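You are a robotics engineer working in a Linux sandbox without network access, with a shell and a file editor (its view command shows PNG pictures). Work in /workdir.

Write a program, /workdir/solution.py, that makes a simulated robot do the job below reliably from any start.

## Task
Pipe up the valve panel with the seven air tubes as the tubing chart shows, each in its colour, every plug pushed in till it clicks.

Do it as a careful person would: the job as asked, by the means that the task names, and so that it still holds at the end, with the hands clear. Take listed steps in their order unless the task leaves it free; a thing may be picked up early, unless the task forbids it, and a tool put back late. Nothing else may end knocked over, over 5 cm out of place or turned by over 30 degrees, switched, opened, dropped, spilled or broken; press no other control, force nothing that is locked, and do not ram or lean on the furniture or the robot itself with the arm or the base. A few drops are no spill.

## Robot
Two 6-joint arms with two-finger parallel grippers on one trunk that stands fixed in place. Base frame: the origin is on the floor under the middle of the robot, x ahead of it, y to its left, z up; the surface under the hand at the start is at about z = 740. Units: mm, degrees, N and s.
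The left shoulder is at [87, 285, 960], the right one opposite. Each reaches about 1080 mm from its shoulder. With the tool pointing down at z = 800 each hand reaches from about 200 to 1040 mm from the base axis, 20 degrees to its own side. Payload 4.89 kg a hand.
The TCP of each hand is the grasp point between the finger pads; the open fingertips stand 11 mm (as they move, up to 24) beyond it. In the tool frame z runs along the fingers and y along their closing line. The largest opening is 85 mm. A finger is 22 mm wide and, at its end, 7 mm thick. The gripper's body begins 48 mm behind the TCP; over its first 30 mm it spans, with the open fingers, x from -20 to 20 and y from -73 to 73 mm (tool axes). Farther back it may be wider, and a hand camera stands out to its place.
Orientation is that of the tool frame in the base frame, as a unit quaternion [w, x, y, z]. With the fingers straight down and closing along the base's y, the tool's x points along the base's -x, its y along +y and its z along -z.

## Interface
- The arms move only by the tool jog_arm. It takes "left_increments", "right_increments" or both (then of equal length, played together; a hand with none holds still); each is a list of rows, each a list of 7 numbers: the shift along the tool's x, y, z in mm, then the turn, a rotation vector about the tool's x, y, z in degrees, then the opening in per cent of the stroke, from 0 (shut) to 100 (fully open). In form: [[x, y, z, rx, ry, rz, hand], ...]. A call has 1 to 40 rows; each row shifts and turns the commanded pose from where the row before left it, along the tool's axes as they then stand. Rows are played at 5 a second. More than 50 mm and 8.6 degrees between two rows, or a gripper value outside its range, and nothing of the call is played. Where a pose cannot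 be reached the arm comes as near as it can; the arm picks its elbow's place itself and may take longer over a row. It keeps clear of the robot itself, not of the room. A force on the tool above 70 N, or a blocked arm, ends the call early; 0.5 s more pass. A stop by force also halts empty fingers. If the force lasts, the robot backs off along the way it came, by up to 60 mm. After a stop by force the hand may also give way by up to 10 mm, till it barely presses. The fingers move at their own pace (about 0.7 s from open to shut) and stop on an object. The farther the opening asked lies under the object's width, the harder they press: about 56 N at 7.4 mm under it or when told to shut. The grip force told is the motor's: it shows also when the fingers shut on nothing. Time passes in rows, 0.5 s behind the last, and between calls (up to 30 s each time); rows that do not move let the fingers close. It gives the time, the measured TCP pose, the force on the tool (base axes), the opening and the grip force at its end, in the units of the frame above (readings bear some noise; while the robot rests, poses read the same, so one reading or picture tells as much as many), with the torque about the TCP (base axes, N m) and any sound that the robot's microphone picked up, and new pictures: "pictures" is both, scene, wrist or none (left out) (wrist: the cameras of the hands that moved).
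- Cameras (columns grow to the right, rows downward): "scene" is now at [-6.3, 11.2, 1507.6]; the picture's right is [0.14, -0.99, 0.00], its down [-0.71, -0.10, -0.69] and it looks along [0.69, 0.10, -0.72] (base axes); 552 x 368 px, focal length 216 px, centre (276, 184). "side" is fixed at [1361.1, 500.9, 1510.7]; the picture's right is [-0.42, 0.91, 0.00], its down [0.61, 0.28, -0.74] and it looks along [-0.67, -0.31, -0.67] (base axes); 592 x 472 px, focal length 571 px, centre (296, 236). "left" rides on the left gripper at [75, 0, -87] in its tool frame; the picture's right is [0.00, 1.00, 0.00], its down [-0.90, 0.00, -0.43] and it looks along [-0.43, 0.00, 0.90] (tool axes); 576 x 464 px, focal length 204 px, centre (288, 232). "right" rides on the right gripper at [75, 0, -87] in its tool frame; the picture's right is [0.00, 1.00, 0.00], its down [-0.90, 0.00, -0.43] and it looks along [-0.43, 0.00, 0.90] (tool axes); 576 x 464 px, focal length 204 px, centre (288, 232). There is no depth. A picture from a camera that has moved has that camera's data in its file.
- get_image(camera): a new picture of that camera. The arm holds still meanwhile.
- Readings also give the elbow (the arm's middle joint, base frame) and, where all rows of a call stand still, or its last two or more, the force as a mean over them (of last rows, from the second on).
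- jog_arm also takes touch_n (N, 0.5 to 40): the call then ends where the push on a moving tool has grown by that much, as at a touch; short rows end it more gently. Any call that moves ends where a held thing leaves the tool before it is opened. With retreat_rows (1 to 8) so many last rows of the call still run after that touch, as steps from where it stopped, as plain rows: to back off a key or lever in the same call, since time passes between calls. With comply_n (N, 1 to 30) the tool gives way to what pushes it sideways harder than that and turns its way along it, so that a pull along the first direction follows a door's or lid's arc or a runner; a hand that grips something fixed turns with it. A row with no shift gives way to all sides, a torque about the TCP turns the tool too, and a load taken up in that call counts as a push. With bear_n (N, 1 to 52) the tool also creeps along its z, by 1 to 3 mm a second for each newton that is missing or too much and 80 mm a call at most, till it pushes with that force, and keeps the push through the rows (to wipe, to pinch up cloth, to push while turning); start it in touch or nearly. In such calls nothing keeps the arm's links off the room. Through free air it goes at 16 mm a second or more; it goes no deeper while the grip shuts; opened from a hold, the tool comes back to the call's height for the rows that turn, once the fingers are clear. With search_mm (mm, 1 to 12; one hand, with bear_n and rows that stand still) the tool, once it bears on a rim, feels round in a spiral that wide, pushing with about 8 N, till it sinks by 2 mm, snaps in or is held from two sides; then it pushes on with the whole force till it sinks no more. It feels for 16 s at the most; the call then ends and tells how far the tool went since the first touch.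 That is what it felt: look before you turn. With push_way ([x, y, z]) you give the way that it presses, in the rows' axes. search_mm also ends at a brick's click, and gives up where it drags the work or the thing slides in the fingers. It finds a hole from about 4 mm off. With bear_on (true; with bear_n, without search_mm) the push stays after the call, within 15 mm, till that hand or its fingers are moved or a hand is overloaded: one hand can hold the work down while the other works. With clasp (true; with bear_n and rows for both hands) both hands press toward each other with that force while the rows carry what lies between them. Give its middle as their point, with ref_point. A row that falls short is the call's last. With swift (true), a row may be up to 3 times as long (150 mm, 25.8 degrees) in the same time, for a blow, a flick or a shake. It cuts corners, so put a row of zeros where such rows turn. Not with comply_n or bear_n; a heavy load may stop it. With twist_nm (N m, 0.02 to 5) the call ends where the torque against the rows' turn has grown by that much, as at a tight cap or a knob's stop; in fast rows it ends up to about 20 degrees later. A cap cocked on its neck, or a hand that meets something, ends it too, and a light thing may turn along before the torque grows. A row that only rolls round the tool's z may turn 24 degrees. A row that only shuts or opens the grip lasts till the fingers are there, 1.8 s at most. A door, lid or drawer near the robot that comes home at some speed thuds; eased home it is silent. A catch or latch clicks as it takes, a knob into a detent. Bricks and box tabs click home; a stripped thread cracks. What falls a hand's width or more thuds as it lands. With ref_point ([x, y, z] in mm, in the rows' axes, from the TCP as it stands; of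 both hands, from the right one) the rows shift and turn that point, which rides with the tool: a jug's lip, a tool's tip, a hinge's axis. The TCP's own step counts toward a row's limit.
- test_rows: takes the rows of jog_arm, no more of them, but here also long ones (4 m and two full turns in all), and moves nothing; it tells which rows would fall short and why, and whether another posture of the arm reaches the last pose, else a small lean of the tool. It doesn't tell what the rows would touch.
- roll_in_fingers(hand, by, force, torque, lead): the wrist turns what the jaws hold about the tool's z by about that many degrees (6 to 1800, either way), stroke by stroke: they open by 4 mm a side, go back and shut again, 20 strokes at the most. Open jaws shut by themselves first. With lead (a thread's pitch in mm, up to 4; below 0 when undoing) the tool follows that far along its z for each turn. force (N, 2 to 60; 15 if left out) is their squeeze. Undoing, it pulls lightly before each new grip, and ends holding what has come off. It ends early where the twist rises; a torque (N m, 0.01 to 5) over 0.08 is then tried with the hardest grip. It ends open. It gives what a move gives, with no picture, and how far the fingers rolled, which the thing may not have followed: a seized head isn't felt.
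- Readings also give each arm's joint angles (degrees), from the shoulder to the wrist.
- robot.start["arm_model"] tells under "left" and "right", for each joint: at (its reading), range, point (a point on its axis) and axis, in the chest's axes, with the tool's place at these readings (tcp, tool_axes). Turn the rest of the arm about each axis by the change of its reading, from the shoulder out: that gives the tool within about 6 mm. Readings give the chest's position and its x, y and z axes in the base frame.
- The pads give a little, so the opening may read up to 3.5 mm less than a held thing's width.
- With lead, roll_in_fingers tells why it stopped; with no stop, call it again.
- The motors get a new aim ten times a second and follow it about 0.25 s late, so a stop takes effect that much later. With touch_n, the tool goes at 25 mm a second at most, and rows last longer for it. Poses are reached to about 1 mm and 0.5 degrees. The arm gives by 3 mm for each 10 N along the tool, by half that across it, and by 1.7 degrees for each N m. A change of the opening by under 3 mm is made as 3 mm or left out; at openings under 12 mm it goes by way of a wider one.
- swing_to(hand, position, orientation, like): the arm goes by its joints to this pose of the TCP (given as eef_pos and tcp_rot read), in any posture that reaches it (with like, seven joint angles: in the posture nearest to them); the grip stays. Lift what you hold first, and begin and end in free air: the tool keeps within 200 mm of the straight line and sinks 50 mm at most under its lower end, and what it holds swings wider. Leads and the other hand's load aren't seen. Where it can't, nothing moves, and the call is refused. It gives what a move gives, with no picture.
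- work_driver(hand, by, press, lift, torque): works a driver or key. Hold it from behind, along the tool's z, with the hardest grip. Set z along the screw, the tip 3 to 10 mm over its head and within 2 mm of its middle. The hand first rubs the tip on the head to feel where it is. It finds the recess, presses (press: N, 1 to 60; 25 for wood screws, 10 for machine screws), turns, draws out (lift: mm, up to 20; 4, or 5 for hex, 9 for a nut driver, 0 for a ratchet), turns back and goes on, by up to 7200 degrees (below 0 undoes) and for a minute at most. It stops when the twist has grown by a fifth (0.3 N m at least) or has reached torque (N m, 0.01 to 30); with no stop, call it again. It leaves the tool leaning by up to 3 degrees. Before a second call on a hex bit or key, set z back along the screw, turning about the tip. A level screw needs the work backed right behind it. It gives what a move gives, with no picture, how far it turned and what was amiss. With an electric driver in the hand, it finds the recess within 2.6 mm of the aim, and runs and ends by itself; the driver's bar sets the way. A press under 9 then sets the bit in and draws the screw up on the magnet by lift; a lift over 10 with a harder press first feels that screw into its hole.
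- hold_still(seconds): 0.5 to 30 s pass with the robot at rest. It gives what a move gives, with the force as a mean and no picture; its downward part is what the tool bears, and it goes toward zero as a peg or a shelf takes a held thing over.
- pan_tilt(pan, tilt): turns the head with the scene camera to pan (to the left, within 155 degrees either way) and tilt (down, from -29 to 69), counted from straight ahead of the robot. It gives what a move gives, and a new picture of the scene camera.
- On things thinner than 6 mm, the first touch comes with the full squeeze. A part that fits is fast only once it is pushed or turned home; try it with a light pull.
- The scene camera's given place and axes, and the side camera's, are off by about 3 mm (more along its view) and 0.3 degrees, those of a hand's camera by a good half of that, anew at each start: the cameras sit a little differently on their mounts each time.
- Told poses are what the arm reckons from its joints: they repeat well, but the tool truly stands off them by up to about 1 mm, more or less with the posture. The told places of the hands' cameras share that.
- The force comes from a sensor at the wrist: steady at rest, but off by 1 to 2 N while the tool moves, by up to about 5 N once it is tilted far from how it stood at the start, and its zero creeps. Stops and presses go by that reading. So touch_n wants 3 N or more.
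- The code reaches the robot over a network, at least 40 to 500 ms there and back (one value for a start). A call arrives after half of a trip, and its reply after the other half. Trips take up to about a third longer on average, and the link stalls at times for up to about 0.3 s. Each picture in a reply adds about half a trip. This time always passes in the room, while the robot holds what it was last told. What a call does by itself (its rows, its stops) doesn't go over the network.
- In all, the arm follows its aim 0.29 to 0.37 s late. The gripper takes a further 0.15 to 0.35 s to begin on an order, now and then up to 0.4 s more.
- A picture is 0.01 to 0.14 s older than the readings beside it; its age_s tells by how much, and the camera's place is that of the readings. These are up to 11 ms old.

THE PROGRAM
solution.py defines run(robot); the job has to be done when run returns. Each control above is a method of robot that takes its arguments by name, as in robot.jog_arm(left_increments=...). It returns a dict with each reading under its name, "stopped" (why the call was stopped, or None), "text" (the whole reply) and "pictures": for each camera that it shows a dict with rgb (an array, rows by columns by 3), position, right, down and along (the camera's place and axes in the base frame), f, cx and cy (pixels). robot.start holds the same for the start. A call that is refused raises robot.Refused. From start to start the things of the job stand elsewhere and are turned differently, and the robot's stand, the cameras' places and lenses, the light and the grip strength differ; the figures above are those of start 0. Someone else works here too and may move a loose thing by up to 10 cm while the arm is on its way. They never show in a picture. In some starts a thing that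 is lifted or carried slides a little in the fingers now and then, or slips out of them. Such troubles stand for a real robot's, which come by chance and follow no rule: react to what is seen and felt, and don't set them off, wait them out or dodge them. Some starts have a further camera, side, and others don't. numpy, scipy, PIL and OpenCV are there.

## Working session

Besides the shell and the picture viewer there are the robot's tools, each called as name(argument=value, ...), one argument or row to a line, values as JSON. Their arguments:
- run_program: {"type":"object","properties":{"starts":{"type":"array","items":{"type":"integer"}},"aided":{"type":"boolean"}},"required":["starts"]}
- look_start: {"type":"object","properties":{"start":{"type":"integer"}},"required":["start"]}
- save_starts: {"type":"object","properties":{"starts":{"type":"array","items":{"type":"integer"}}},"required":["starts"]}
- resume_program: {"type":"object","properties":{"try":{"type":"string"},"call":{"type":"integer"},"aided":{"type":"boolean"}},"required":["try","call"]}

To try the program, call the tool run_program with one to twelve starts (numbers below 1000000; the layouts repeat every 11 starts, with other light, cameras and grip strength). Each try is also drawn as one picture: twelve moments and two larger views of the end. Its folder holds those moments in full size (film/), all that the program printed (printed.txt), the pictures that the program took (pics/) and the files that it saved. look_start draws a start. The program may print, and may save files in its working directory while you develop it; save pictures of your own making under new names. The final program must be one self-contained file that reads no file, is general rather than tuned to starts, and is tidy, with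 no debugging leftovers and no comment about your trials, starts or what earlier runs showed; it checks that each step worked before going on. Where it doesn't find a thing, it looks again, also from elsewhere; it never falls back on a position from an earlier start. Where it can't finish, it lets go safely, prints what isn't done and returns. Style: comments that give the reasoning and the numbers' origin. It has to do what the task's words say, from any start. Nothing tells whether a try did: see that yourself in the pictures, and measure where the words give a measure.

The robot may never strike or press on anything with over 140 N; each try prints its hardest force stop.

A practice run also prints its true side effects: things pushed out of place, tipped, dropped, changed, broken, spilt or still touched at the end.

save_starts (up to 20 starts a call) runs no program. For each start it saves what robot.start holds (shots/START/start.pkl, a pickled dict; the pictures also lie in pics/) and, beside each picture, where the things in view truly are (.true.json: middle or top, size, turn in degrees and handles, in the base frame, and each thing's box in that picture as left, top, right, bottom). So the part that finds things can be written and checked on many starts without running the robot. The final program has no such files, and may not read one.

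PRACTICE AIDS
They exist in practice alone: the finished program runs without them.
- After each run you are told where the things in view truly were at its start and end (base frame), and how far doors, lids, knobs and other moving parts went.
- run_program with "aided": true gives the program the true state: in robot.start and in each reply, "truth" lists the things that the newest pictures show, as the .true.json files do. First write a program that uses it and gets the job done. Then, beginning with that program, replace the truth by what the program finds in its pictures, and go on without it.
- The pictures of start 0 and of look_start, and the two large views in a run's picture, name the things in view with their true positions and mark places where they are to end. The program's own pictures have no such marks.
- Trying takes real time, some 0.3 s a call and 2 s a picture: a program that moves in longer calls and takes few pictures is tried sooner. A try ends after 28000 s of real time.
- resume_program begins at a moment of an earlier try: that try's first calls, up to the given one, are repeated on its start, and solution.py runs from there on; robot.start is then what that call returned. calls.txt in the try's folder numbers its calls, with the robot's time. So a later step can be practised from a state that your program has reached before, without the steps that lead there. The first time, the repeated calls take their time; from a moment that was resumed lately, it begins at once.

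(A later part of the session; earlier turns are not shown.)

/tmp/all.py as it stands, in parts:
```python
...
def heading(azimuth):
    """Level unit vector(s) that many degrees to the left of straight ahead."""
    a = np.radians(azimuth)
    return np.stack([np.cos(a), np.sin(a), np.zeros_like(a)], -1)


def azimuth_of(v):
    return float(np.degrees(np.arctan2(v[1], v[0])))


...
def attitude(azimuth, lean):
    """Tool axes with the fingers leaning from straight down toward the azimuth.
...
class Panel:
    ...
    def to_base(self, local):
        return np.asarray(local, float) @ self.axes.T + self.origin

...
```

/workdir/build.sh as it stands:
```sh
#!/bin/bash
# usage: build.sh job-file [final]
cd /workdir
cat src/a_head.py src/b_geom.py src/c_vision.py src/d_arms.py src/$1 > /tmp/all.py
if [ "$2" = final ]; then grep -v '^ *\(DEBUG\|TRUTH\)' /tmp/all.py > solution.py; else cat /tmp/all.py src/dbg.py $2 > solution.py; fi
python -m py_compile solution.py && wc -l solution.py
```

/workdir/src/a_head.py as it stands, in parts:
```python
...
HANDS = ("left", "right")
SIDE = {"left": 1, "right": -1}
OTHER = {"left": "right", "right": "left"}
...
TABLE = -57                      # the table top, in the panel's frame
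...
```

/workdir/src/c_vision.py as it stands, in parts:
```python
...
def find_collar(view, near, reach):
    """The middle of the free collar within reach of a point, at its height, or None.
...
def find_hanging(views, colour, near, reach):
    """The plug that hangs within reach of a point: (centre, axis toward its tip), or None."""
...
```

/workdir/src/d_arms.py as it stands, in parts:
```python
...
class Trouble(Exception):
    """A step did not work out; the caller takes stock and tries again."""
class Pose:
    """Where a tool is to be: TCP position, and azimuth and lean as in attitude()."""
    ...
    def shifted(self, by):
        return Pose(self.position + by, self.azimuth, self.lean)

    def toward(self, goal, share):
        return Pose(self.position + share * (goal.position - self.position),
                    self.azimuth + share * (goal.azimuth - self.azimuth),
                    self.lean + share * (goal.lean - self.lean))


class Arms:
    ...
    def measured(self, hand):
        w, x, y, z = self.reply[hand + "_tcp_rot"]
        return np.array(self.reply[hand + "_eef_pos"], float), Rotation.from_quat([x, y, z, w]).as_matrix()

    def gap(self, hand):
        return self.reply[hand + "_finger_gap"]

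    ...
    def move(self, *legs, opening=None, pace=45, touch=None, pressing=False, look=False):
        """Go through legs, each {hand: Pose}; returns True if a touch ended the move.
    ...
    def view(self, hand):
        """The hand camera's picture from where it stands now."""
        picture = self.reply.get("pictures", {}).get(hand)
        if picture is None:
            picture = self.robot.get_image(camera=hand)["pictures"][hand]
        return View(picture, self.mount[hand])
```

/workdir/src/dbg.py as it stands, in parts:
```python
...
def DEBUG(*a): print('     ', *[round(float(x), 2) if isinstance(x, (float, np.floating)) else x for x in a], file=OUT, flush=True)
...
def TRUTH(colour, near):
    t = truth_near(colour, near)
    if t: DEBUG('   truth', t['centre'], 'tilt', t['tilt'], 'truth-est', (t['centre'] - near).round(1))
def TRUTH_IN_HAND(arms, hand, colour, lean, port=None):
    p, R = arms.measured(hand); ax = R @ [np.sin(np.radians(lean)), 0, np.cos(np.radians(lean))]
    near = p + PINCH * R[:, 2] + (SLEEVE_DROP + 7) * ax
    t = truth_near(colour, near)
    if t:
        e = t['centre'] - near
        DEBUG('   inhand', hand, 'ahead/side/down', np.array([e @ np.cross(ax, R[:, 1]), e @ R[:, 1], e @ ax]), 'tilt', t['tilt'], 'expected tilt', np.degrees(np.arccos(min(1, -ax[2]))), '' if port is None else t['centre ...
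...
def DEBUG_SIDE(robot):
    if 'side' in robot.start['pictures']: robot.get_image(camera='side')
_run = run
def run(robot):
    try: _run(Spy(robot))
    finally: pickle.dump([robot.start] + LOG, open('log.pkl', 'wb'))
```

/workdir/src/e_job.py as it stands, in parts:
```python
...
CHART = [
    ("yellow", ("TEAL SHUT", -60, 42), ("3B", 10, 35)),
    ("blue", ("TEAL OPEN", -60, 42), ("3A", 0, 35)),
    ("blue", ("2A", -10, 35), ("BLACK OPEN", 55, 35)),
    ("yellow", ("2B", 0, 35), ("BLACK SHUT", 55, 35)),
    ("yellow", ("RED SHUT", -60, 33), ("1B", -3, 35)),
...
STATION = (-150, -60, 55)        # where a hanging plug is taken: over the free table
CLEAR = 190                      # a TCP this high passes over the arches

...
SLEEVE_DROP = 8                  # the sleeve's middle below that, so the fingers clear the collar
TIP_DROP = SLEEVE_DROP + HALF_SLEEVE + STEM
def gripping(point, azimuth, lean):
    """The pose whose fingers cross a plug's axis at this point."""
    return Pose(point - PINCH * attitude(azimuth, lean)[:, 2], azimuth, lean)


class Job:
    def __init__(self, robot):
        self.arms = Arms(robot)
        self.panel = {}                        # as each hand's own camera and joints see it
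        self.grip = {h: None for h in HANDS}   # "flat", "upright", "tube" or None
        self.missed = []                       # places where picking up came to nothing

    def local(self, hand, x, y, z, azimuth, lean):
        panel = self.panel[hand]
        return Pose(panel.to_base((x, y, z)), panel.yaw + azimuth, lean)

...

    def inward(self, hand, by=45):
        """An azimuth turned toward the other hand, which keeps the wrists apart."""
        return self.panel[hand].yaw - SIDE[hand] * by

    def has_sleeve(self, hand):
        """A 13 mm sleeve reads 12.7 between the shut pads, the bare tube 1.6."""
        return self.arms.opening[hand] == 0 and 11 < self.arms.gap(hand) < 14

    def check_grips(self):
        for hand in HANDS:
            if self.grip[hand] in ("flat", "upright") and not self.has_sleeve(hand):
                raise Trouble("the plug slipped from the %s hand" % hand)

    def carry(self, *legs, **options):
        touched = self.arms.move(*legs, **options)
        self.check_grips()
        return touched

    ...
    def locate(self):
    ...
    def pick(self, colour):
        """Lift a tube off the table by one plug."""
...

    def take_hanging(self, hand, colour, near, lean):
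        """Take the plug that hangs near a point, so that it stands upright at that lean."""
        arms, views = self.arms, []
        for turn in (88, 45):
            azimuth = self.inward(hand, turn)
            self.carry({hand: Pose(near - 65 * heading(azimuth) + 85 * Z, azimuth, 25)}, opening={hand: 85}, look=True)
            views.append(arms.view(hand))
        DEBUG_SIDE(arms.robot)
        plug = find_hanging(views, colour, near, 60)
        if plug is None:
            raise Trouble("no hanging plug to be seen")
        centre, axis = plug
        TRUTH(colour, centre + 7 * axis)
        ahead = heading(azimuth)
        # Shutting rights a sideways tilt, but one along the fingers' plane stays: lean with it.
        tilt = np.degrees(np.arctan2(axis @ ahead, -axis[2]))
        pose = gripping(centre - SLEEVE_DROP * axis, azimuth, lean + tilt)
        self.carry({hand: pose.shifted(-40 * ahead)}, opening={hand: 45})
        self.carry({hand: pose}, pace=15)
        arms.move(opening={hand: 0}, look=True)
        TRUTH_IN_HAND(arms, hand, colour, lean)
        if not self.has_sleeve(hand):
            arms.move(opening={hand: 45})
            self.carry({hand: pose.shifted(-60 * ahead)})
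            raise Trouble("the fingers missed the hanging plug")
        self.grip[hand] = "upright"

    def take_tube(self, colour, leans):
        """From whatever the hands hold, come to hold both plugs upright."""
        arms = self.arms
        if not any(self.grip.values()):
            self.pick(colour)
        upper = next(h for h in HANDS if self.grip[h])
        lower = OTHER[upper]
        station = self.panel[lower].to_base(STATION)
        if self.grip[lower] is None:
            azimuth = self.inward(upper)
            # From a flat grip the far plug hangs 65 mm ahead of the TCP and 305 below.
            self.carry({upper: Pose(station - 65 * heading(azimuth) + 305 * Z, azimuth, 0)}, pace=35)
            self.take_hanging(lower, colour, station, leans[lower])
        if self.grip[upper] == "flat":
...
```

View /workdir/v/a.png

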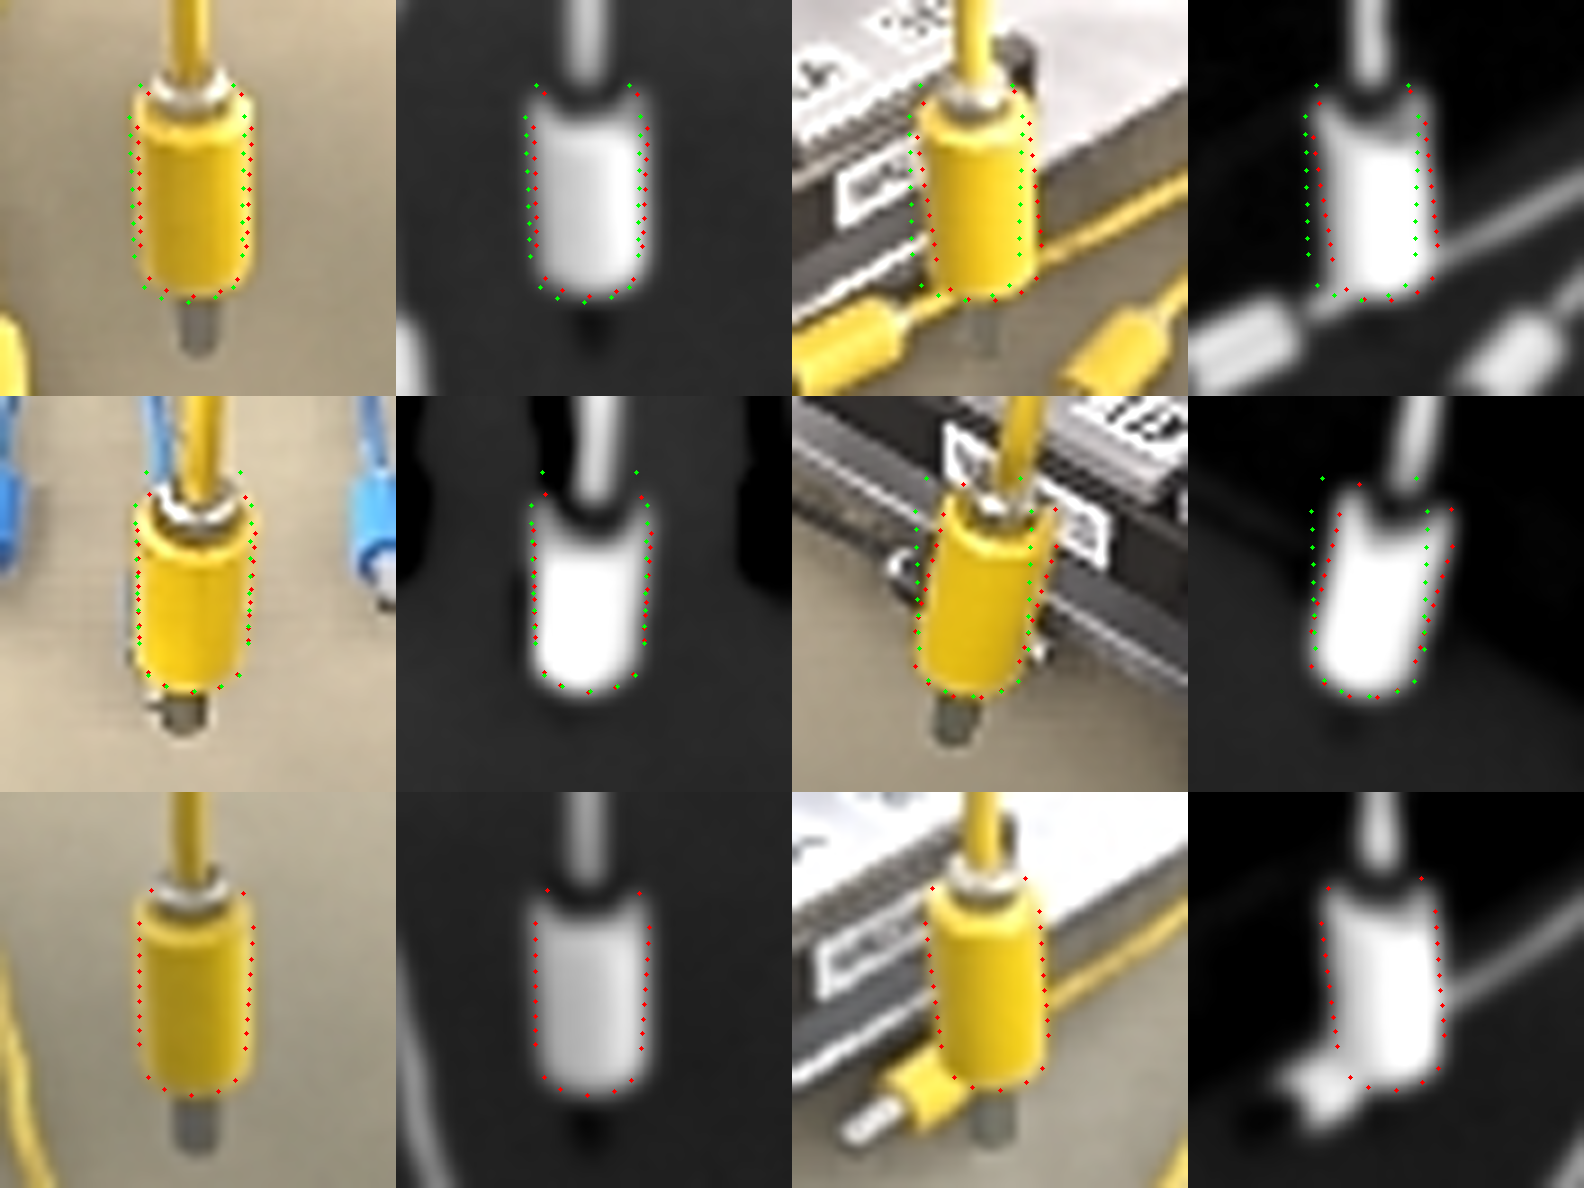

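```bash
cd /workdir && python - <<'E'
s=open('src/d_arms.py').read()
s=s.replace('''    def toward(self, goal, share):''','''    def leaned(self, by, pivot):
        """This pose with more lean, turned about a point that rides with the tool."""
        offset = attitude(self.azimuth, self.lean + by) @ self.axes.T @ (self.position - pivot)
        return Pose(pivot + offset, self.azimuth, self.lean + by)

    def toward(self, goal, share):''')
open('src/d_arms.py','w').write(s)
s=open('src/e_job.py').read()
a=s.index("    def take_hanging(")
new='''    def take_hanging(self, hand, colour, near, lean):
        """Take the plug that hangs near a point, so that it stands upright at that lean."""
        arms = self.arms
        for _ in range(3):
            # Seen along the table's length, the plug has plain table behind it.
            views = []
            for turn in (112, 86, GRASP_TURN):
                azimuth = self.inward(hand, turn)
                self.carry({hand: Pose(near - 55 * heading(azimuth) + 85 * Z, azimuth, 25)}, opening={hand: 85}, look=True)
                views.append(arms.view(hand))
            DEBUG_SIDE(arms.robot)
            plug = find_hanging(views, colour, near, 75)
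            if plug and np.linalg.norm(plug[0] - near) < 35:
                break
            near = plug[0] if plug else near + 30 * Z
        else:
            raise Trouble("no hanging plug to be seen")
        centre, axis = plug
        TRUTH(colour, centre + 7 * axis)
        ahead = heading(azimuth)
        # Shutting rights a sideways tilt, but one along the fingers' plane stays: lean with it.
        tilt = np.degrees(np.arctan2(axis @ ahead, -axis[2]))
        pose = gripping(centre - SLEEVE_DROP * axis, azimuth, lean + tilt)
        self.carry({hand: pose.shifted(-40 * ahead)}, opening={hand: 45})
        self.carry({hand: pose}, pace=15)
        arms.move(opening={hand: 0}, look=True)
        TRUTH_IN_HAND(arms, hand, colour, lean)
        if not self.has_sleeve(hand):
            self.let_go(hand)
            raise Trouble("the fingers missed the hanging plug")
        self.grip[hand] = "upright"

    def let_go(self, hand):
        """Open, and back away from the plug that the other hand keeps hanging."""
        pose = self.arms.pose[hand]
        self.grip[hand] = None
        self.arms.move(opening={hand: 50})
        self.carry({hand: pose.shifted(-65 * heading(pose.azimuth) + 10 * Z)})

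    def take_tube(self, colour, leans):
        """From whatever the hands hold, come to hold both plugs upright."""
        if not any(self.grip.values()):
            self.pick(colour)
        if "upright" not in self.grip.values():
            upper = next(h for h in HANDS if self.grip[h])
            lower, azimuth = OTHER[upper], self.inward(upper, GRASP_TURN)
            station = self.panel[lower].to_base(STATION)
            # From a flat grip the far plug hangs 68 mm ahead of the TCP and 305 below.
            self.carry({upper: Pose(station - 68 * heading(azimuth) + 305 * Z, azimuth, 0)}, pace=35)
            self.take_hanging(lower, colour, station, leans[lower])
        for lower in HANDS:
            if self.grip[lower] == "upright":
                continue
            # From an upright grip the tube arches over, and its far plug hangs some
            # 40 mm aside and 235 below. A plug is brought to point down there before
            # it is let go, since the tube keeps a bend that it is left with.
            upper = OTHER[lower]
            station, beside = self.panel[lower].to_base(STATION), SIDE[lower] * heading(self.panel[lower].yaw + 90)
            up, low = self.inward(upper, GRASP_TURN), self.inward(lower, GRASP_TURN)
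            legs = [{upper: gripping(station + 110 * Z, up, leans[upper]),
                     lower: Pose(station + 170 * Z + 160 * beside, low, 35)},
                    {upper: gripping(station + 243 * Z, up, leans[upper])}]
            if self.grip[lower]:
                legs[1][lower] = gripping(station + 40 * beside, low, 75 if self.grip[lower] == "flat" else leans[lower])
            self.carry(*legs)
            DEBUG_SIDE(self.arms.robot)
            if self.grip[lower]:
                self.let_go(lower)
            self.take_hanging(lower, colour, station + 40 * beside, leans[lower])

    # ---- plugging in

    def plug_in(self, colour, ends, height):
        """Carry both plugs to their ports, coming in from that height, and push them home."""
        arms = self.arms
        home = {h: gripping(self.panel[h].port(port) + TIP_DROP * Z, self.panel[h].yaw + azimuth, lean)
                for h, (port, azimuth, lean) in ends.items()}
        # Come in low and across the new arch, so that no hand descends on an old one.
        way = heading(0.7 * azimuth_of(np.cross(home["left"].position - home["right"].position, Z)))
        start = {h: home[h].shifted(height * Z - 130 * way) for h in HANDS}
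        self.carry(start)
        DEBUG_SIDE(arms.robot)
        self.way_out = start
        if self.carry({h: home[h].shifted(10 * Z - 15 * way) for h in HANDS},
                      {h: home[h].shifted(10 * Z) for h in HANDS}, pace=5, touch=12, look=True):
            raise Trouble("something is in the way of the ports")
        DEBUG_SIDE(arms.robot)
        for hand in HANDS:
            port = self.panel[hand].port(ends[hand][0])
            collar = find_collar(arms.view(hand), port, 4)
            DEBUG("collar", hand, None if collar is None else (collar - port) @ attitude(home[hand].azimuth, 0))
            TRUTH_IN_HAND(arms, hand, colour, ends[hand][2], port)
        # Both holes are found before either plug is pushed, so the tube is seldom half fitted.
        seekers = {h: self.holes(h, home[h], self.panel[h].port(ends[h][0])) for h in HANDS}
        found = {h: next(seekers[h], None) for h in HANDS}
        for hand in sorted(HANDS, key=lambda h: found[h] is not None):
            while found[hand] and not self.push(hand, found[hand]):
                found[hand] = next(seekers[hand], None)
            if not found[hand]:
                self.grip[hand] = "askew"
                raise Trouble("the plug does not go into " + ends[hand][0])

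    def press(self, hand, pose, **options):
        """Press toward a pose, and note a plug that clicks home."""
        self.carry({hand: pose}, pace=5, pressing=True, **options)
        if "snap" in self.arms.sounds:
            self.seated.add(hand)

    def holes(self, hand, home, port):
        """Feel round the port; yields each pose at which the stem stands in its mouth."""
        arms = self.arms
        ahead, beside = heading(home.azimuth), heading(home.azimuth + 90)
        # The mouth takes a stem from 2 mm off. The jaws centre a plug sideways, so
        # most of the doubt lies along the fingers' plane.
        for a, b in [(0, 0), (2.5, 0), (-2.5, 0), (5, 0), (-5, 0), (0, 2.5), (0, -2.5), (7.5, 0), (-7.5, 0)]:
            pose, now = home.shifted(a * ahead + b * beside), arms.pose[hand]
            if a or b:
                self.carry({hand: now.shifted((home.position[2] + 4 - now.position[2]) * Z)},
                           {hand: pose.shifted(4 * Z)}, pace=10)
            # The arm gives 3 mm for 10 N: on the rim this stops at once, in the mouth 5 to 7 mm down.
            self.press(hand, pose.shifted(-10 * Z))
            depth = home.position[2] - arms.measured(hand)[0][2]
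            DEBUG("probe", hand, a, b, "depth", depth)
            if depth > 3 or hand in self.seated:
                yield pose
                # A plug that sits tilted in the fingers jams; one found short of
                # the port's place has its tip ahead, and wants less lean.
                for by in (-7, 7) if a < 0 else (7, -7):
                    turned = pose.leaned(by, port)
                    self.press(hand, turned.shifted(-7 * Z))
                    yield turned

    def push(self, hand, pose):
        """Push a plug home from the mouth of its hole; True if it clicked."""
        for force in (30, 40):
            if hand not in self.seated:
                self.press(hand, pose.shifted(-50 * Z), touch=force)
                DEBUG("push", hand, force, "depth", pose.position[2] - self.arms.measured(hand)[0][2], self.arms.sounds)
        return hand in self.seated

    def withdraw(self):
        """Open a little and draw both hands out along their fingers, the way that hooks nothing."""
        arms = self.arms
        self.grip = {h: None for h in HANDS}
        arms.move(opening={h: 22 for h in HANDS})
        goal = {}
        for hand in HANDS:
            pose = arms.pose[hand]
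            rise = self.panel[hand].origin[2] + CLEAR - pose.position[2]
            goal[hand] = pose.shifted(pose.axes[:, 2] * max(rise, 0) / pose.axes[2, 2])
        if arms.move(goal, pace=5, touch=8):
            raise Trouble("a hand is caught on a tube")
        self.seated, self.way_out = set(), None
        DEBUG_SIDE(arms.robot)

    # ---- setting things right

    def take_stock(self):
        """Note which hands have lost their plug; the fingers may still pinch its tube."""
        for hand in HANDS:
            if self.grip[hand] and not self.has_sleeve(hand):
                self.grip[hand] = "tube" if self.arms.gap(hand) > 0.8 else None

    def lay_down(self):
        """Put the tube back on the free table, trailing it out lengthwise."""
        arms = self.arms
        holders = [h for h in HANDS if self.grip[h]]
        for hand in holders[1:]:
            self.let_go(hand)
        for hand in holders[:1]:
            side, other = SIDE[hand], OTHER[hand]
            x, y = STATION[:2]
            arms.move({hand: self.local(hand, x, y, 330, -60 * side, 20),
                       other: self.local(other, x, y - 280 * side, CLEAR, 45 * side, 10)}, pace=35)
            arms.move({hand: self.local(hand, x, y + 290 * side, TABLE + 75, -90 * side, 10)}, pace=25)
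            arms.move({hand: arms.pose[hand].shifted(-38 * Z)}, pace=5, touch=5)
            self.grip[hand] = None
            arms.move(opening={hand: 40})
            arms.move({hand: arms.pose[hand].shifted((CLEAR - TABLE) * Z)})

    def recover(self, afresh):
        """Get clear of the panel with whatever is still held; afresh also lays that down."""
        arms = self.arms
        self.take_stock()
        if self.way_out:
            # Straight up first, which draws a stem out of its port, even one that has clicked.
            arms.move({h: arms.pose[h].shifted((self.way_out[h].position[2] - 35 - arms.pose[h].position[2]) * Z)
                       for h in HANDS}, pace=5, pressing=True)
            self.seated = set()
            arms.move(self.way_out, pace=15)
            self.way_out = None
            self.take_stock()
        for hand in HANDS:
            if self.grip[hand] == "tube" and self.grip[OTHER[hand]]:
                self.let_go(hand)
        for hand in HANDS:
            if not self.grip[hand]:
                pose = arms.pose[hand]
                rise = max(self.panel[hand].origin[2] + CLEAR - pose.position[2], 0)
                aside = SIDE[hand] * 120 * Y if self.grip[OTHER[hand]] else 0
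                arms.move({hand: pose.shifted(rise * Z + aside)}, opening={hand: 40})
        if afresh or not {"flat", "upright"} & set(self.grip.values()):
            self.lay_down()

    def fit(self, colour, ends):
        """Fit one tube, trying again after trouble; True if both plugs clicked home."""
        for attempt in range(9):
            try:
                if len(self.seated) < 2:
                    if attempt:
                        self.recover(afresh=attempt % 3 == 0)
                    self.take_tube(colour, {h: ends[h][2] for h in HANDS})
                    self.plug_in(colour, ends, 50)
                self.withdraw()
                return True
            except Trouble as trouble:
                DEBUG("TROUBLE", trouble)
                print("%s tube to %s: %s" % (colour, ends["left"][0], trouble))
                DEBUG_SIDE(self.arms.robot)
                DEBUG_LIMIT()
        return False


def run(robot):
    job = Job(robot)
    job.locate()
    for colour, *ends in CHART:
        DEBUG("=====", colour, ends)
        if not job.fit(colour, dict(zip(HANDS, ends))):
            return
    print("done")
'''
s=s[:a]+new
s=s.replace('''CLEAR = 190 ''','''GRASP_TURN = 60                  # there each hand faces this far inward
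CLEAR = 190 ''')
s=s.replace('''# "flat", "upright", "tube" or None
''','''# "flat", "upright", "askew", "tube" or None
        self.seated = set()                    # the hands whose plug has clicked home
        self.way_out = None                    # while among the ports: the poses to go back to
''')
s=s.replace("def inward(self, hand, by=45):","def inward(self, hand, by):")
s=s.replace('''if self.grip[hand] in ("flat", "upright") and not''','''if self.grip[hand] not in (None, "tube") and not''')
open('src/e_job.py','w').write(s)
s=open('src/dbg.py').read()
s=s.replace("_run = run\n","""TROUBLES = []
class Enough(Exception): pass
def DEBUG_LIMIT():
    TROUBLES.append(1)
    if len(TROUBLES) >= 4: raise Enough()
_run = run
""").replace("    finally: pickle","    except Enough: print('enough')\n    finally: pickle")
open('src/dbg.py','w').write(s)
E
./build.sh e_job.py
```

```text
900 solution.py
```

run_program(
  starts=[1,2,6,9],
  aided=true,
)

```text
start 1: the program ran to its end; ended at 761 s after 338 calls; force stops 0; side effects: none; picture: runs/012_start1/film.png
truly, at the start (base frame, mm): black air tube middle [673.0, 137.0, 743.0]; black tube plug middle [673.0, 304.0, 746.0], turned -93.0 degrees; black tube plug middle [673.0, -30.0, 746.0], turned -24.0 degrees; blue air tube middle [640.0, 191.0, 743.0]; blue tube plug middle [648.0, 358.0, 746.0], turned -156.0 degrees; blue tube plug middle [632.0, 24.0, 746.0], turned -16.0 degrees; yellow air tube middle [674.0, -300.0, 743.0]; yellow tube plug middle [631.0, -139.0, 746.0], turned 5.0 degrees; yellow tube plug middle [723.0, -460.0, 746.0], turned -155.0 degrees; blue air tube middle [587.0, 164.0, 743.0]; blue tube plug middle [590.0, 331.0, 746.0], turned -154.0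 degrees; blue tube plug middle [584.0, -3.0, 746.0], turned -15.0 degrees; yellow air tube middle [595.0, -214.0, 743.0]; yellow tube plug middle [626.0, -50.0, 746.0], turned -24.0 degrees; yellow tube plug middle [564.0, -378.0, 746.0], turned -179.0 degrees; blue air tube middle [553.0, 196.0, 743.0]
truly, at the end (base frame, mm): black air tube middle [673.0, 137.0, 743.0]; black tube plug middle [673.0, 304.0, 746.0], turned -93.0 degrees; black tube plug middle [673.0, -30.0, 746.0], turned -24.0 degrees; blue air tube middle [789.0, -124.0, 882.0]; blue tube plug middle [738.0, -71.0, 802.0], turned -36.0 degrees; blue tube plug middle [808.0, -198.0, 800.0], turned -62.0 degrees; yellow air tube middle [797.0, -163.0, 879.0]; yellow tube plug middle [808.0, -232.0, 800.0], turned 83.0 degrees; yellow tube plug middle [738.0, -105.0, 802.0], turned 116.0 degrees; blue air tube middle [801.0, -106.0, 880.0]; blue tube plug middle [808.0, -53.0, 800.0], turned -86.0 degrees; blue tube plug middle [738.0, -139.0, 802.0], turned -116.0 degrees; yellow air tube middle [814.0, -157.0, 846.0]; yellow tube plug middle [808.0, -87.0, 800.0], turned -121.0 degrees; yellow tube plug middle [738.0, -173.0, 802.0], turned -143.0 degrees; blue air tube middle [524.0, 121.0, 745.0]
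blue tube to 2A: the plug does not go into 2A
blue tube to 2A: the plug does not go into 2A
blue tube to 2A: the plug does not go into 2A
yellow tube to RED SHUT: the fingers did not shut on the sleeve alone
enough

start 2: the program ran to its end; ended at 1090 s after 449 calls; force stops 0; side effects: none; picture: runs/012_start2/film.png
truly, at the start (base frame, mm): black air tube middle [670.0, 137.0, 743.0]; black tube plug middle [668.0, 304.0, 746.0], turned -150.0 degrees; black tube plug middle [671.0, -30.0, 746.0], turned -149.0 degrees; blue air tube middle [617.0, 90.0, 743.0]; blue tube plug middle [612.0, 257.0, 746.0], turned -151.0 degrees; blue tube plug middle [624.0, -77.0, 746.0], turned -12.0 degrees; yellow air tube middle [675.0, -347.0, 743.0]; yellow tube plug middle [666.0, -181.0, 746.0], turned -5.0 degrees; yellow tube plug middle [683.0, -514.0, 746.0], turned -151.0 degrees; blue air tube middle [659.0, 200.0, 743.0]; blue tube plug middle [657.0, 367.0, 746.0], turned -165.0 degrees; blue tube plug middle [656.0, 33.0, 746.0], turned -7.0 degrees; yellow air tube middle [628.0, -245.0, 743.0]; yellow tube plug middle [584.0, -84.0, 746.0], turned 4.0 degrees; yellow tube plug middle [666.0, -407.0, 746.0], turned -127.0 degrees; blue air tube middle [559.0, 168.0, 743.0]
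truly, at the end (base frame, mm): black air tube middle [777.0, 13.0, 879.0]; black tube plug middle [762.0, 59.0, 798.0], turned -111.0 degrees; black tube plug middle [738.0, -18.0, 794.0], turned -117.0 degrees; blue air tube middle [811.0, -177.0, 851.0]; blue tube plug middle [808.0, -103.0, 800.0], turned -85.0 degrees; blue tube plug middle [738.0, -189.0, 802.0], turned -137.0 degrees; yellow air tube middle [803.0, -211.0, 874.0]; yellow tube plug middle [738.0, -155.0, 802.0], turned -62.0 degrees; yellow tube plug middle [808.0, -282.0, 800.0], turned -96.0 degrees; blue air tube middle [800.0, -14.0, 881.0]; blue tube plug middle [808.0, 42.0, 800.0], turned -85.0 degrees; blue tube plug middle [738.0, -53.0, 802.0], turned -121.0 degrees; yellow air tube middle [793.0, -63.0, 878.0]; yellow tube plug middle [808.0, 8.0, 800.0], turned -125.0 degrees; yellow tube plug middle [738.0, -87.0, 802.0], turned -159.0 degrees; blue air tube middle [794.0, -169.0, 880.0]
blue tube to TEAL OPEN: the plug does not go into 3A
yellow tube to 2B: stopped in row 19 (right hand): the held thing left the tool; the commanded pose is now the measured one
yellow tube to RED SHUT: stopped in row 6 (right hand): the held thing left the tool; the commanded pose is now the measured one
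done

start 6: the program ran to its end; ended at 507 s after 256 calls; force stops 0; side effects: air line blue f a is still touched; air line blue f b is still touched; picture: runs/012_start6/film.png
truly, at the start (base frame, mm): black air tube middle [776.0, 264.0, 743.0]; black tube plug middle [780.0, 431.0, 746.0], turned -94.0 degrees; black tube plug middle [773.0, 97.0, 746.0], turned -25.0 degrees; blue air tube middle [733.0, 297.0, 743.0]; blue tube plug middle [738.0, 464.0, 746.0], turned -155.0 degrees; blue tube plug middle [728.0, 130.0, 746.0], turned -15.0 degrees; yellow air tube middle [755.0, -222.0, 743.0]; yellow tube plug middle [728.0, -57.0, 746.0], turned 6.0 degrees; yellow tube plug middle [781.0, -387.0, 746.0], turned -174.0 degrees; blue air tube middle [688.0, 327.0, 743.0]; blue tube plug middle [698.0, 494.0, 746.0], turned -157.0 degrees; blue tube plug middle [678.0, 161.0, 746.0], turned -17.0 degrees; yellow air tube middle [761.0, -162.0, 744.0]; yellow tube plug middle [759.0, 5.0, 746.0], turned 1.0 degrees; yellow tube plug middle [733.0, -324.0, 746.0], turned 162.0 degrees; blue air tube middle [644.0, 261.0, 743.0]
truly, at the end (base frame, mm): black air tube middle [776.0, 264.0, 743.0]; black tube plug middle [780.0, 431.0, 746.0], turned -94.0 degrees; black tube plug middle [773.0, 97.0, 746.0], turned -25.0 degrees; blue air tube middle [733.0, 297.0, 743.0]; blue tube plug middle [738.0, 464.0, 746.0], turned -155.0 degrees; blue tube plug middle [728.0, 130.0, 746.0], turned -15.0 degrees; yellow air tube middle [755.0, -222.0, 743.0]; yellow tube plug middle [728.0, -57.0, 746.0], turned -4.0 degrees; yellow tube plug middle [781.0, -387.0, 746.0], turned -169.0 degrees; blue air tube middle [688.0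, 327.0, 743.0]; blue tube plug middle [698.0, 494.0, 746.0], turned -157.0 degrees; blue tube plug middle [678.0, 161.0, 746.0], turned -17.0 degrees; yellow air tube middle [904.0, -54.0, 871.0]; yellow tube plug middle [908.0, 13.0, 800.0], turned -78.0 degrees; yellow tube plug middle [838.0, -73.0, 804.0], turned -165.0 degrees; blue air tube middle [794.0, 30.0, 919.0]
yellow tube to TEAL SHUT: the plug does not go into 3B
blue tube to TEAL OPEN: the plug does not go into 3A
blue tube to TEAL OPEN: a hand fell 16 mm short of its aim
blue tube to TEAL OPEN: a hand fell 12 mm short of its aim
enough

start 9: the program ran to its end; ended at 525 s after 255 calls; force stops 0; side effects: air line blue f a is still touched; air line blue f b is still touched; picture: runs/012_start9/film.png
truly, at the start (base frame, mm): black air tube middle [752.0, 309.0, 743.0]; black tube plug middle [750.0, 476.0, 746.0], turned -33.0 degrees; black tube plug middle [774.0, 144.0, 746.0], turned -93.0 degrees; blue air tube middle [721.0, 223.0, 747.0]; blue tube plug middle [814.0, 358.0, 746.0], turned 137.0 degrees; blue tube plug middle [680.0, 65.0, 746.0], turned -4.0 degrees; yellow air tube middle [756.0, -201.0, 745.0]; yellow tube plug middle [736.0, -35.0, 746.0], turned -18.0 degrees; yellow tube plug middle [757.0, -366.0, 746.0], turned -170.0 degrees; blue air tube middle [712.0, 219.0, 743.0]; blue tube plug middle [690.0, 384.0, 746.0], turned -60.0 degrees; blue tube plug middle [741.0, 54.0, 746.0], turned -16.0 degrees; yellow air tube middle [732.0, -193.0, 743.0]; yellow tube plug middle [778.0, -34.0, 746.0], turned -12.0 degrees; yellow tube plug middle [696.0, -355.0, 746.0], turned -176.0 degrees; blue air tube middle [658.0, 340.0, 743.0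]
truly, at the end (base frame, mm): black air tube middle [752.0, 309.0, 743.0]; black tube plug middle [750.0, 476.0, 746.0], turned -33.0 degrees; black tube plug middle [774.0, 144.0, 746.0], turned -93.0 degrees; blue air tube middle [732.0, 219.0, 744.0]; blue tube plug middle [683.0, 60.0, 747.0], turned -12.0 degrees; yellow air tube middle [754.0, -199.0, 743.0]; yellow tube plug middle [735.0, -34.0, 747.0], turned -171.0 degrees; yellow tube plug middle [758.0, -366.0, 746.0], turned 1.0 degrees; blue air tube middle [893.0, -7.0, 884.0]; blue tube plug middle [908.0, 47.0, 800.0], turned -88.0 degrees; blue tube plug middle [838.0, -39.0, 802.0], turned -121.0 degrees; yellow air tube middle [915.0, -51.0, 855.0]; yellow tube plug middle [908.0, 13.0, 800.0], turned -130.0 degrees; yellow tube plug middle [838.0, -73.0, 802.0], turned -146.0 degrees; blue air tube middle [896.0, -9.0, 876.0]; blue tube plug middle [827.0, 30.0, 802.0], turned -37.0 degrees
yellow tube to TEAL SHUT: the plug does not go into TEAL SHUT
yellow tube to TEAL SHUT: a hand fell 7 mm short of its aim
blue tube to TEAL OPEN: a hand fell 6 mm short of its aim
blue tube to 2A: the plug does not go into 2A
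enough
```

```bash
cd /workdir; cat > sumry.py <<'E'
import sys,re
for d in sys.argv[1:]:
    print('#########',d); out=''
    for l in open(d+'/debug.txt'):
        w=l.split()
        if not w: continue
        if w[0].startswith('#'): n=w[0]; continue
        if w[0]=='=====': out+='\n== '+' '.join(re.findall("'([^']*)'",l))+' '+n+' '
        elif w[0]=='hanging': out+='\n  '+n+' H%s ax%s '%(w[1],re.findall(r'\[[^]]*\]',l)[1].replace('  ',' '))
        elif w[0]=='truth' and out.rstrip().endswith(']'): out+='T%s d%s '%(l.split('tilt')[1].split()[0],re.findall(r'\[[^]]*\]',l)[1].replace('  ',' '))
        elif w[0]=='inhand' and len(re.findall(r'\[[^]]*\]',l))>1: out+='in%s t%s '%(re.findall(r'\[[^]]*\]',l)[0].replace('  ',' '),l.split('tilt')[1].split()[0])
        elif w[0]=='collar': out+='\n  '+n+' '+w[1][0]+' c'+(re.findall(r'\[[^]]*\]',l)+['None'])[0].replace('  ',' ')+' '
        elif w[0]=='probe': out+='%s(%s,%s)%.0f '%(w[1][0],w[2],w[3],float(w[5]))
        elif w[0]=='push': out+='%sP%.0f%s '%(w[1][0],float(w[4]),'!' if 'snap' in l else '')
        elif w[0]=='TROUBLE': out+='\n  '+n+' '+l.strip()[:90]+' '
    print(out)
E
python sumry.py runs/012_start1 runs/012_start2
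```

```text
######### runs/012_start1

== TEAL SHUT 3B #4 
  #14 H0.89 ax[ -0.6 -8.5 -56.7] T2 d[0.6 1.6 0.9] 
  #25 H0.97 ax[ 0.6 13.7 -55.6] T9 d[ 0.2 -0.8 0.2] 
  #32 l c[ 0.5 -0.1 0. ] in[-2.  0.8 -1.5] t5 
  #32 r c[ 0.1 -0.1 0. ] in[ 0.1 -0.2 -1.1] t4 l(0,0)1 l(2.5,0)5 r(0,0)5 lP6 lP7 lP12 lP16! rP11 rP16! 
== TEAL OPEN 3A #47 
  #58 H0.94 ax[ -0.5 11.7 -56.1] T2 d[ 0.5 -1.5 1. ] 
  #69 H0.94 ax[ -1.1 -14.2 -55.5] T10 d[ 0.6 1.6 -0.5] 
  #76 l c[0.3 0.1 0. ] in[-1.9 1.1 -0.3] t3 
  #76 r c[-0. -0.2 0. ] in[-0.4 0.1 -1.6] t9 l(0,0)4 r(0,0)2 r(2.5,0)2 r(-2.5,0)2 r(5,0)5 lP14! rP5 rP6 rP7 rP9 rP7 rP8 r(-5,0)2 r(0,2.5)4 rP13 rP16! 
== 2A BLACK OPEN #103 
  #114 H0.97 ax[ -2.5  9.8 -56.4] 
  #125 H0.94 ax[ -1.1 -12.8 -55.8] 
  #132 l c[0.4 0.1 0. ] 
  #132 r c[-0.2 0.2 0. ] l(0,0)1 l(2.5,0)2 l(-2.5,0)1 l(5,0)1 l(-5,0)1 l(0,2.5)1 l(0,-2.5)1 l(7.5,0)1 l(-7.5,0)10 r(0,0)6 lP15 lP15 lP15 lP15 lP13 lP13 
  #159 TROUBLE the plug does not go into 2A 
  #169 H0.92 ax[ 0.1 -13.7 -55.6] 
  #176 l c[ 0.2 -0.1 0. ] 
  #176 r c[-0.3 0.1 0. ] l(0,0)0 l(2.5,0)1 l(-2.5,0)1 l(5,0)0 l(-5,0)0 l(0,2.5)0 l(0,-2.5)1 l(7.5,0)1 l(-7.5,0)1 r(0,0)5 
  #195 TROUBLE the plug does not go into 2A 
  #205 H0.93 ax[ -1.1 -14.2 -55.5] 
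  #212 l c[-0.1 0.3 0. ] 
  #212 r c[ 0. -0.1 0. ] l(0,0)-0 l(2.5,0)1 l(-2.5,0)-0 l(5,0)-0 l(-5,0)-0 l(0,2.5)0 l(0,-2.5)-0 l(7.5,0)-0 l(-7.5,0)0 r(0,0)6 
  #231 TROUBLE the plug does not go into 2A 
  #251 H0.94 ax[ -1.4  6.5 -56.9] T2 d[ 0.3 0.6 -0.8] 
  #262 H0.94 ax[ -0.5 -14.7 -55.4] T9 d[0.3 1.5 0.3] 
  #269 l c[0.3 0.3 0. ] in[-0.5 0.7 0.2] t4 
  #269 r c[-0.1 0.2 0. ] in[ 1. -0.8 1.2] t4 l(0,0)-0 l(2.5,0)4 r(0,0)3 lP7 lP8 lP9 lP14! rP10 rP11 rP11 rP15! 
== 2B BLACK SHUT #287 
  #298 H0.95 ax[ -0.3 -7.8 -56.8] T1 d[0.9 1.5 0.8] 
  #309 H0.96 ax[ -0.4 13.4 -55.7] T9 d[-0.1 -0.8 0.2] 
  #316 l c[0.1 0.1 0. ] in[-0.8 1.2 -0.2] t6 
  #316 r c[-0.2 0.  0. ] in[-0.9 -0.5 -0.4] t4 l(0,0)0 l(2.5,0)4 r(0,0)5 lP7 lP7 lP10 lP14! rP15! 
== RED SHUT 1B #330 
  #337 TROUBLE the fingers did not shut on the sleeve alone 
######### runs/012_start2

== TEAL SHUT 3B #4 
  #14 H0.92 ax[ -0.2 -9.9 -56.4] 
  #25 H0.93 ax[ 0.  11.5 -56.1] 
  #32 l c[-0. -0.7 0. ] 
  #32 r c[0.2 0.1 0. ] l(0,0)1 l(2.5,0)5 r(0,0)7 lP6 lP7 lP11 lP16! rP11 rP15! 
== TEAL OPEN 3A #47 
  #58 H0.95 ax[ 0.6  8.6 -56.6] T3 d[ 0.6 -1.5 -0.8] 
  #69 H0.96 ax[ -0. -14.1 -55.5] T9 d[ 0.8 0.1 -0.1] 
  #76 l c[-0.6 -0.4 0. ] in[ 0.3 -0.4 0.5] t4 
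  #76 r c[0.2 0.4 0. ] in[-1.7 0.4 0.3] t6 l(0,0)4 r(0,0)1 r(2.5,0)5 lP14! rP5 rP8 rP13 rP14 rP13 rP13 r(-2.5,0)3 rP3 rP3 rP4 rP4 rP3 rP3 r(5,0)4 rP4 rP4 rP4 rP4 rP3 rP3 r(-5,0)4 rP4 rP4 rP4 rP4 rP3 rP3 r(0,2.5)4 rP4 rP4 rP3 rP3 rP4 rP4 r(0,-2.5)4 rP4 rP4 rP3 rP3 rP4 rP4 r(7.5,0)4 rP4 rP4 rP4 rP4 rP3 rP3 r(-7.5,0)11 rP18 rP18 rP18 rP18 rP16 rP16 
  #160 TROUBLE the plug does not go into 3A 
  #170 H0.84 ax[ 0.  31.9 -47.6] T33 d[ 0.8 -0.9 -1.1] 
  #177 l c[-0.5 -0.1 0. ] in[0.4 0.4 0.2] t1 
  #177 r c[0.2 0.2 0. ] in[-1. -0.1 -0.8] t0 l(0,0)6 r(0,0)6 lP14! rP16! 
== 2A BLACK OPEN #185 
  #196 H0.96 ax[ -0.9  7.5 -56.8] T1 d[ 0.4 -1. -0.1] 
  #207 H0.95 ax[ -0. -13. -55.8] 
  #214 l c[0.3 0.1 0. ] in[-0.5 0.1 0.3] t3 
  #214 r c[ 0.3 -0.  0. ] in[0.1 0.2 1.2] t6 l(0,0)4 r(0,0)4 lP11 lP14! rP6 rP16! 
== 2B BLACK SHUT #224 
  #235 H0.98 ax[ -0.9 -7.4 -56.8] T2 d[0.5 0.1 0.3] 
  #246 H0.94 ax[ -0.6 12.4 -55.9] T9 d[ 0.7 -0.3 -1.9] 
  #253 TROUBLE stopped in row 19 (right hand): the held thing left the tool; the commanded pose i 
  #268 H0.91 ax[ -0.2 14.7 -55.4] 
  #272 H0.94 ax[ -0.  12.9 -55.8] T10 d[-0.2 -0.9 0. ] 
  #279 l c[0.3 0.2 0. ] in[-0.4 0.3 -0.2] t5 
  #279 r c[0.2 0.3 0. ] in[-1.1 -0.5 0.3] t2 l(0,0)5 r(0,0)5 lP15! rP12 rP17! 
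== RED SHUT 1B #288 
  #299 H0.98 ax[ 0.5 -8.4 -56.7] T3 d[0.2 0.4 0.4] 
  #310 H0.95 ax[ -0.2 12.5 -55.9] T9 d[ 0.8 -1.4 -1. ] 
  #315 TROUBLE stopped in row 6 (right hand): the held thing left the tool; the commanded pose is 
  #324 H0.96 ax[ 1.4 13.7 -55.6] T10 d[ 0.8 -0.9 -0.7] 
  #331 l c[-0.1 -0.3 0. ] in[-0.6 0.2 -1.3] t4 
  #331 r c[ 0. -0.1 0. ] in[-1.3 -0.4 0.8] t3 l(0,0)1 l(2.5,0)4 r(0,0)0 r(2.5,0)6 lP8 lP10 lP11 lP16! rP11 rP12 rP15! 
== RED OPEN 1A #350 
  #361 H0.98 ax[ -0.9  5.9 -57. ] T2 d[ 0.5 -1.5 -1.1] 
  #372 H0.96 ax[ 0.5 -12.1 -56. ] T8 d[ 0.1 1.1 -0.4] 
  #379 l c[ 0. -0.2 0. ] in[-0.2 0.2 -0.2] t4 
  #379 r c[-0.1 0.4 0. ] in[ 0.5 0.4 -0.3] t4 l(0,0)4 r(0,0)5 lP11 lP14! rP7 rP12 rP16! 
== AIR OUT AIR IN #391 
  #403 H0.94 ax[ -4.4  8.8 -56.4] T2 d[ 1. -2.6 -1.3] 
  #414 H0.71 ax[ 9.7 -13.9 -54.8] T10 d[-2.1 1.3 -1.8] 
  #421 l cNone in[-3.  0.5 1.8] t8 
  #421 r c[0. 0.1 0. ] in[-2.6 0.  1.1] t5 l(0,0)-1 l(2.5,0)-1 l(-2.5,0)-1 l(5,0)3 r(0,0)0 r(2.5,0)1 r(-2.5,0)0 r(5,0)4 lP4 lP4 lP14! rP5 rP6 rP11 rP15! 
```

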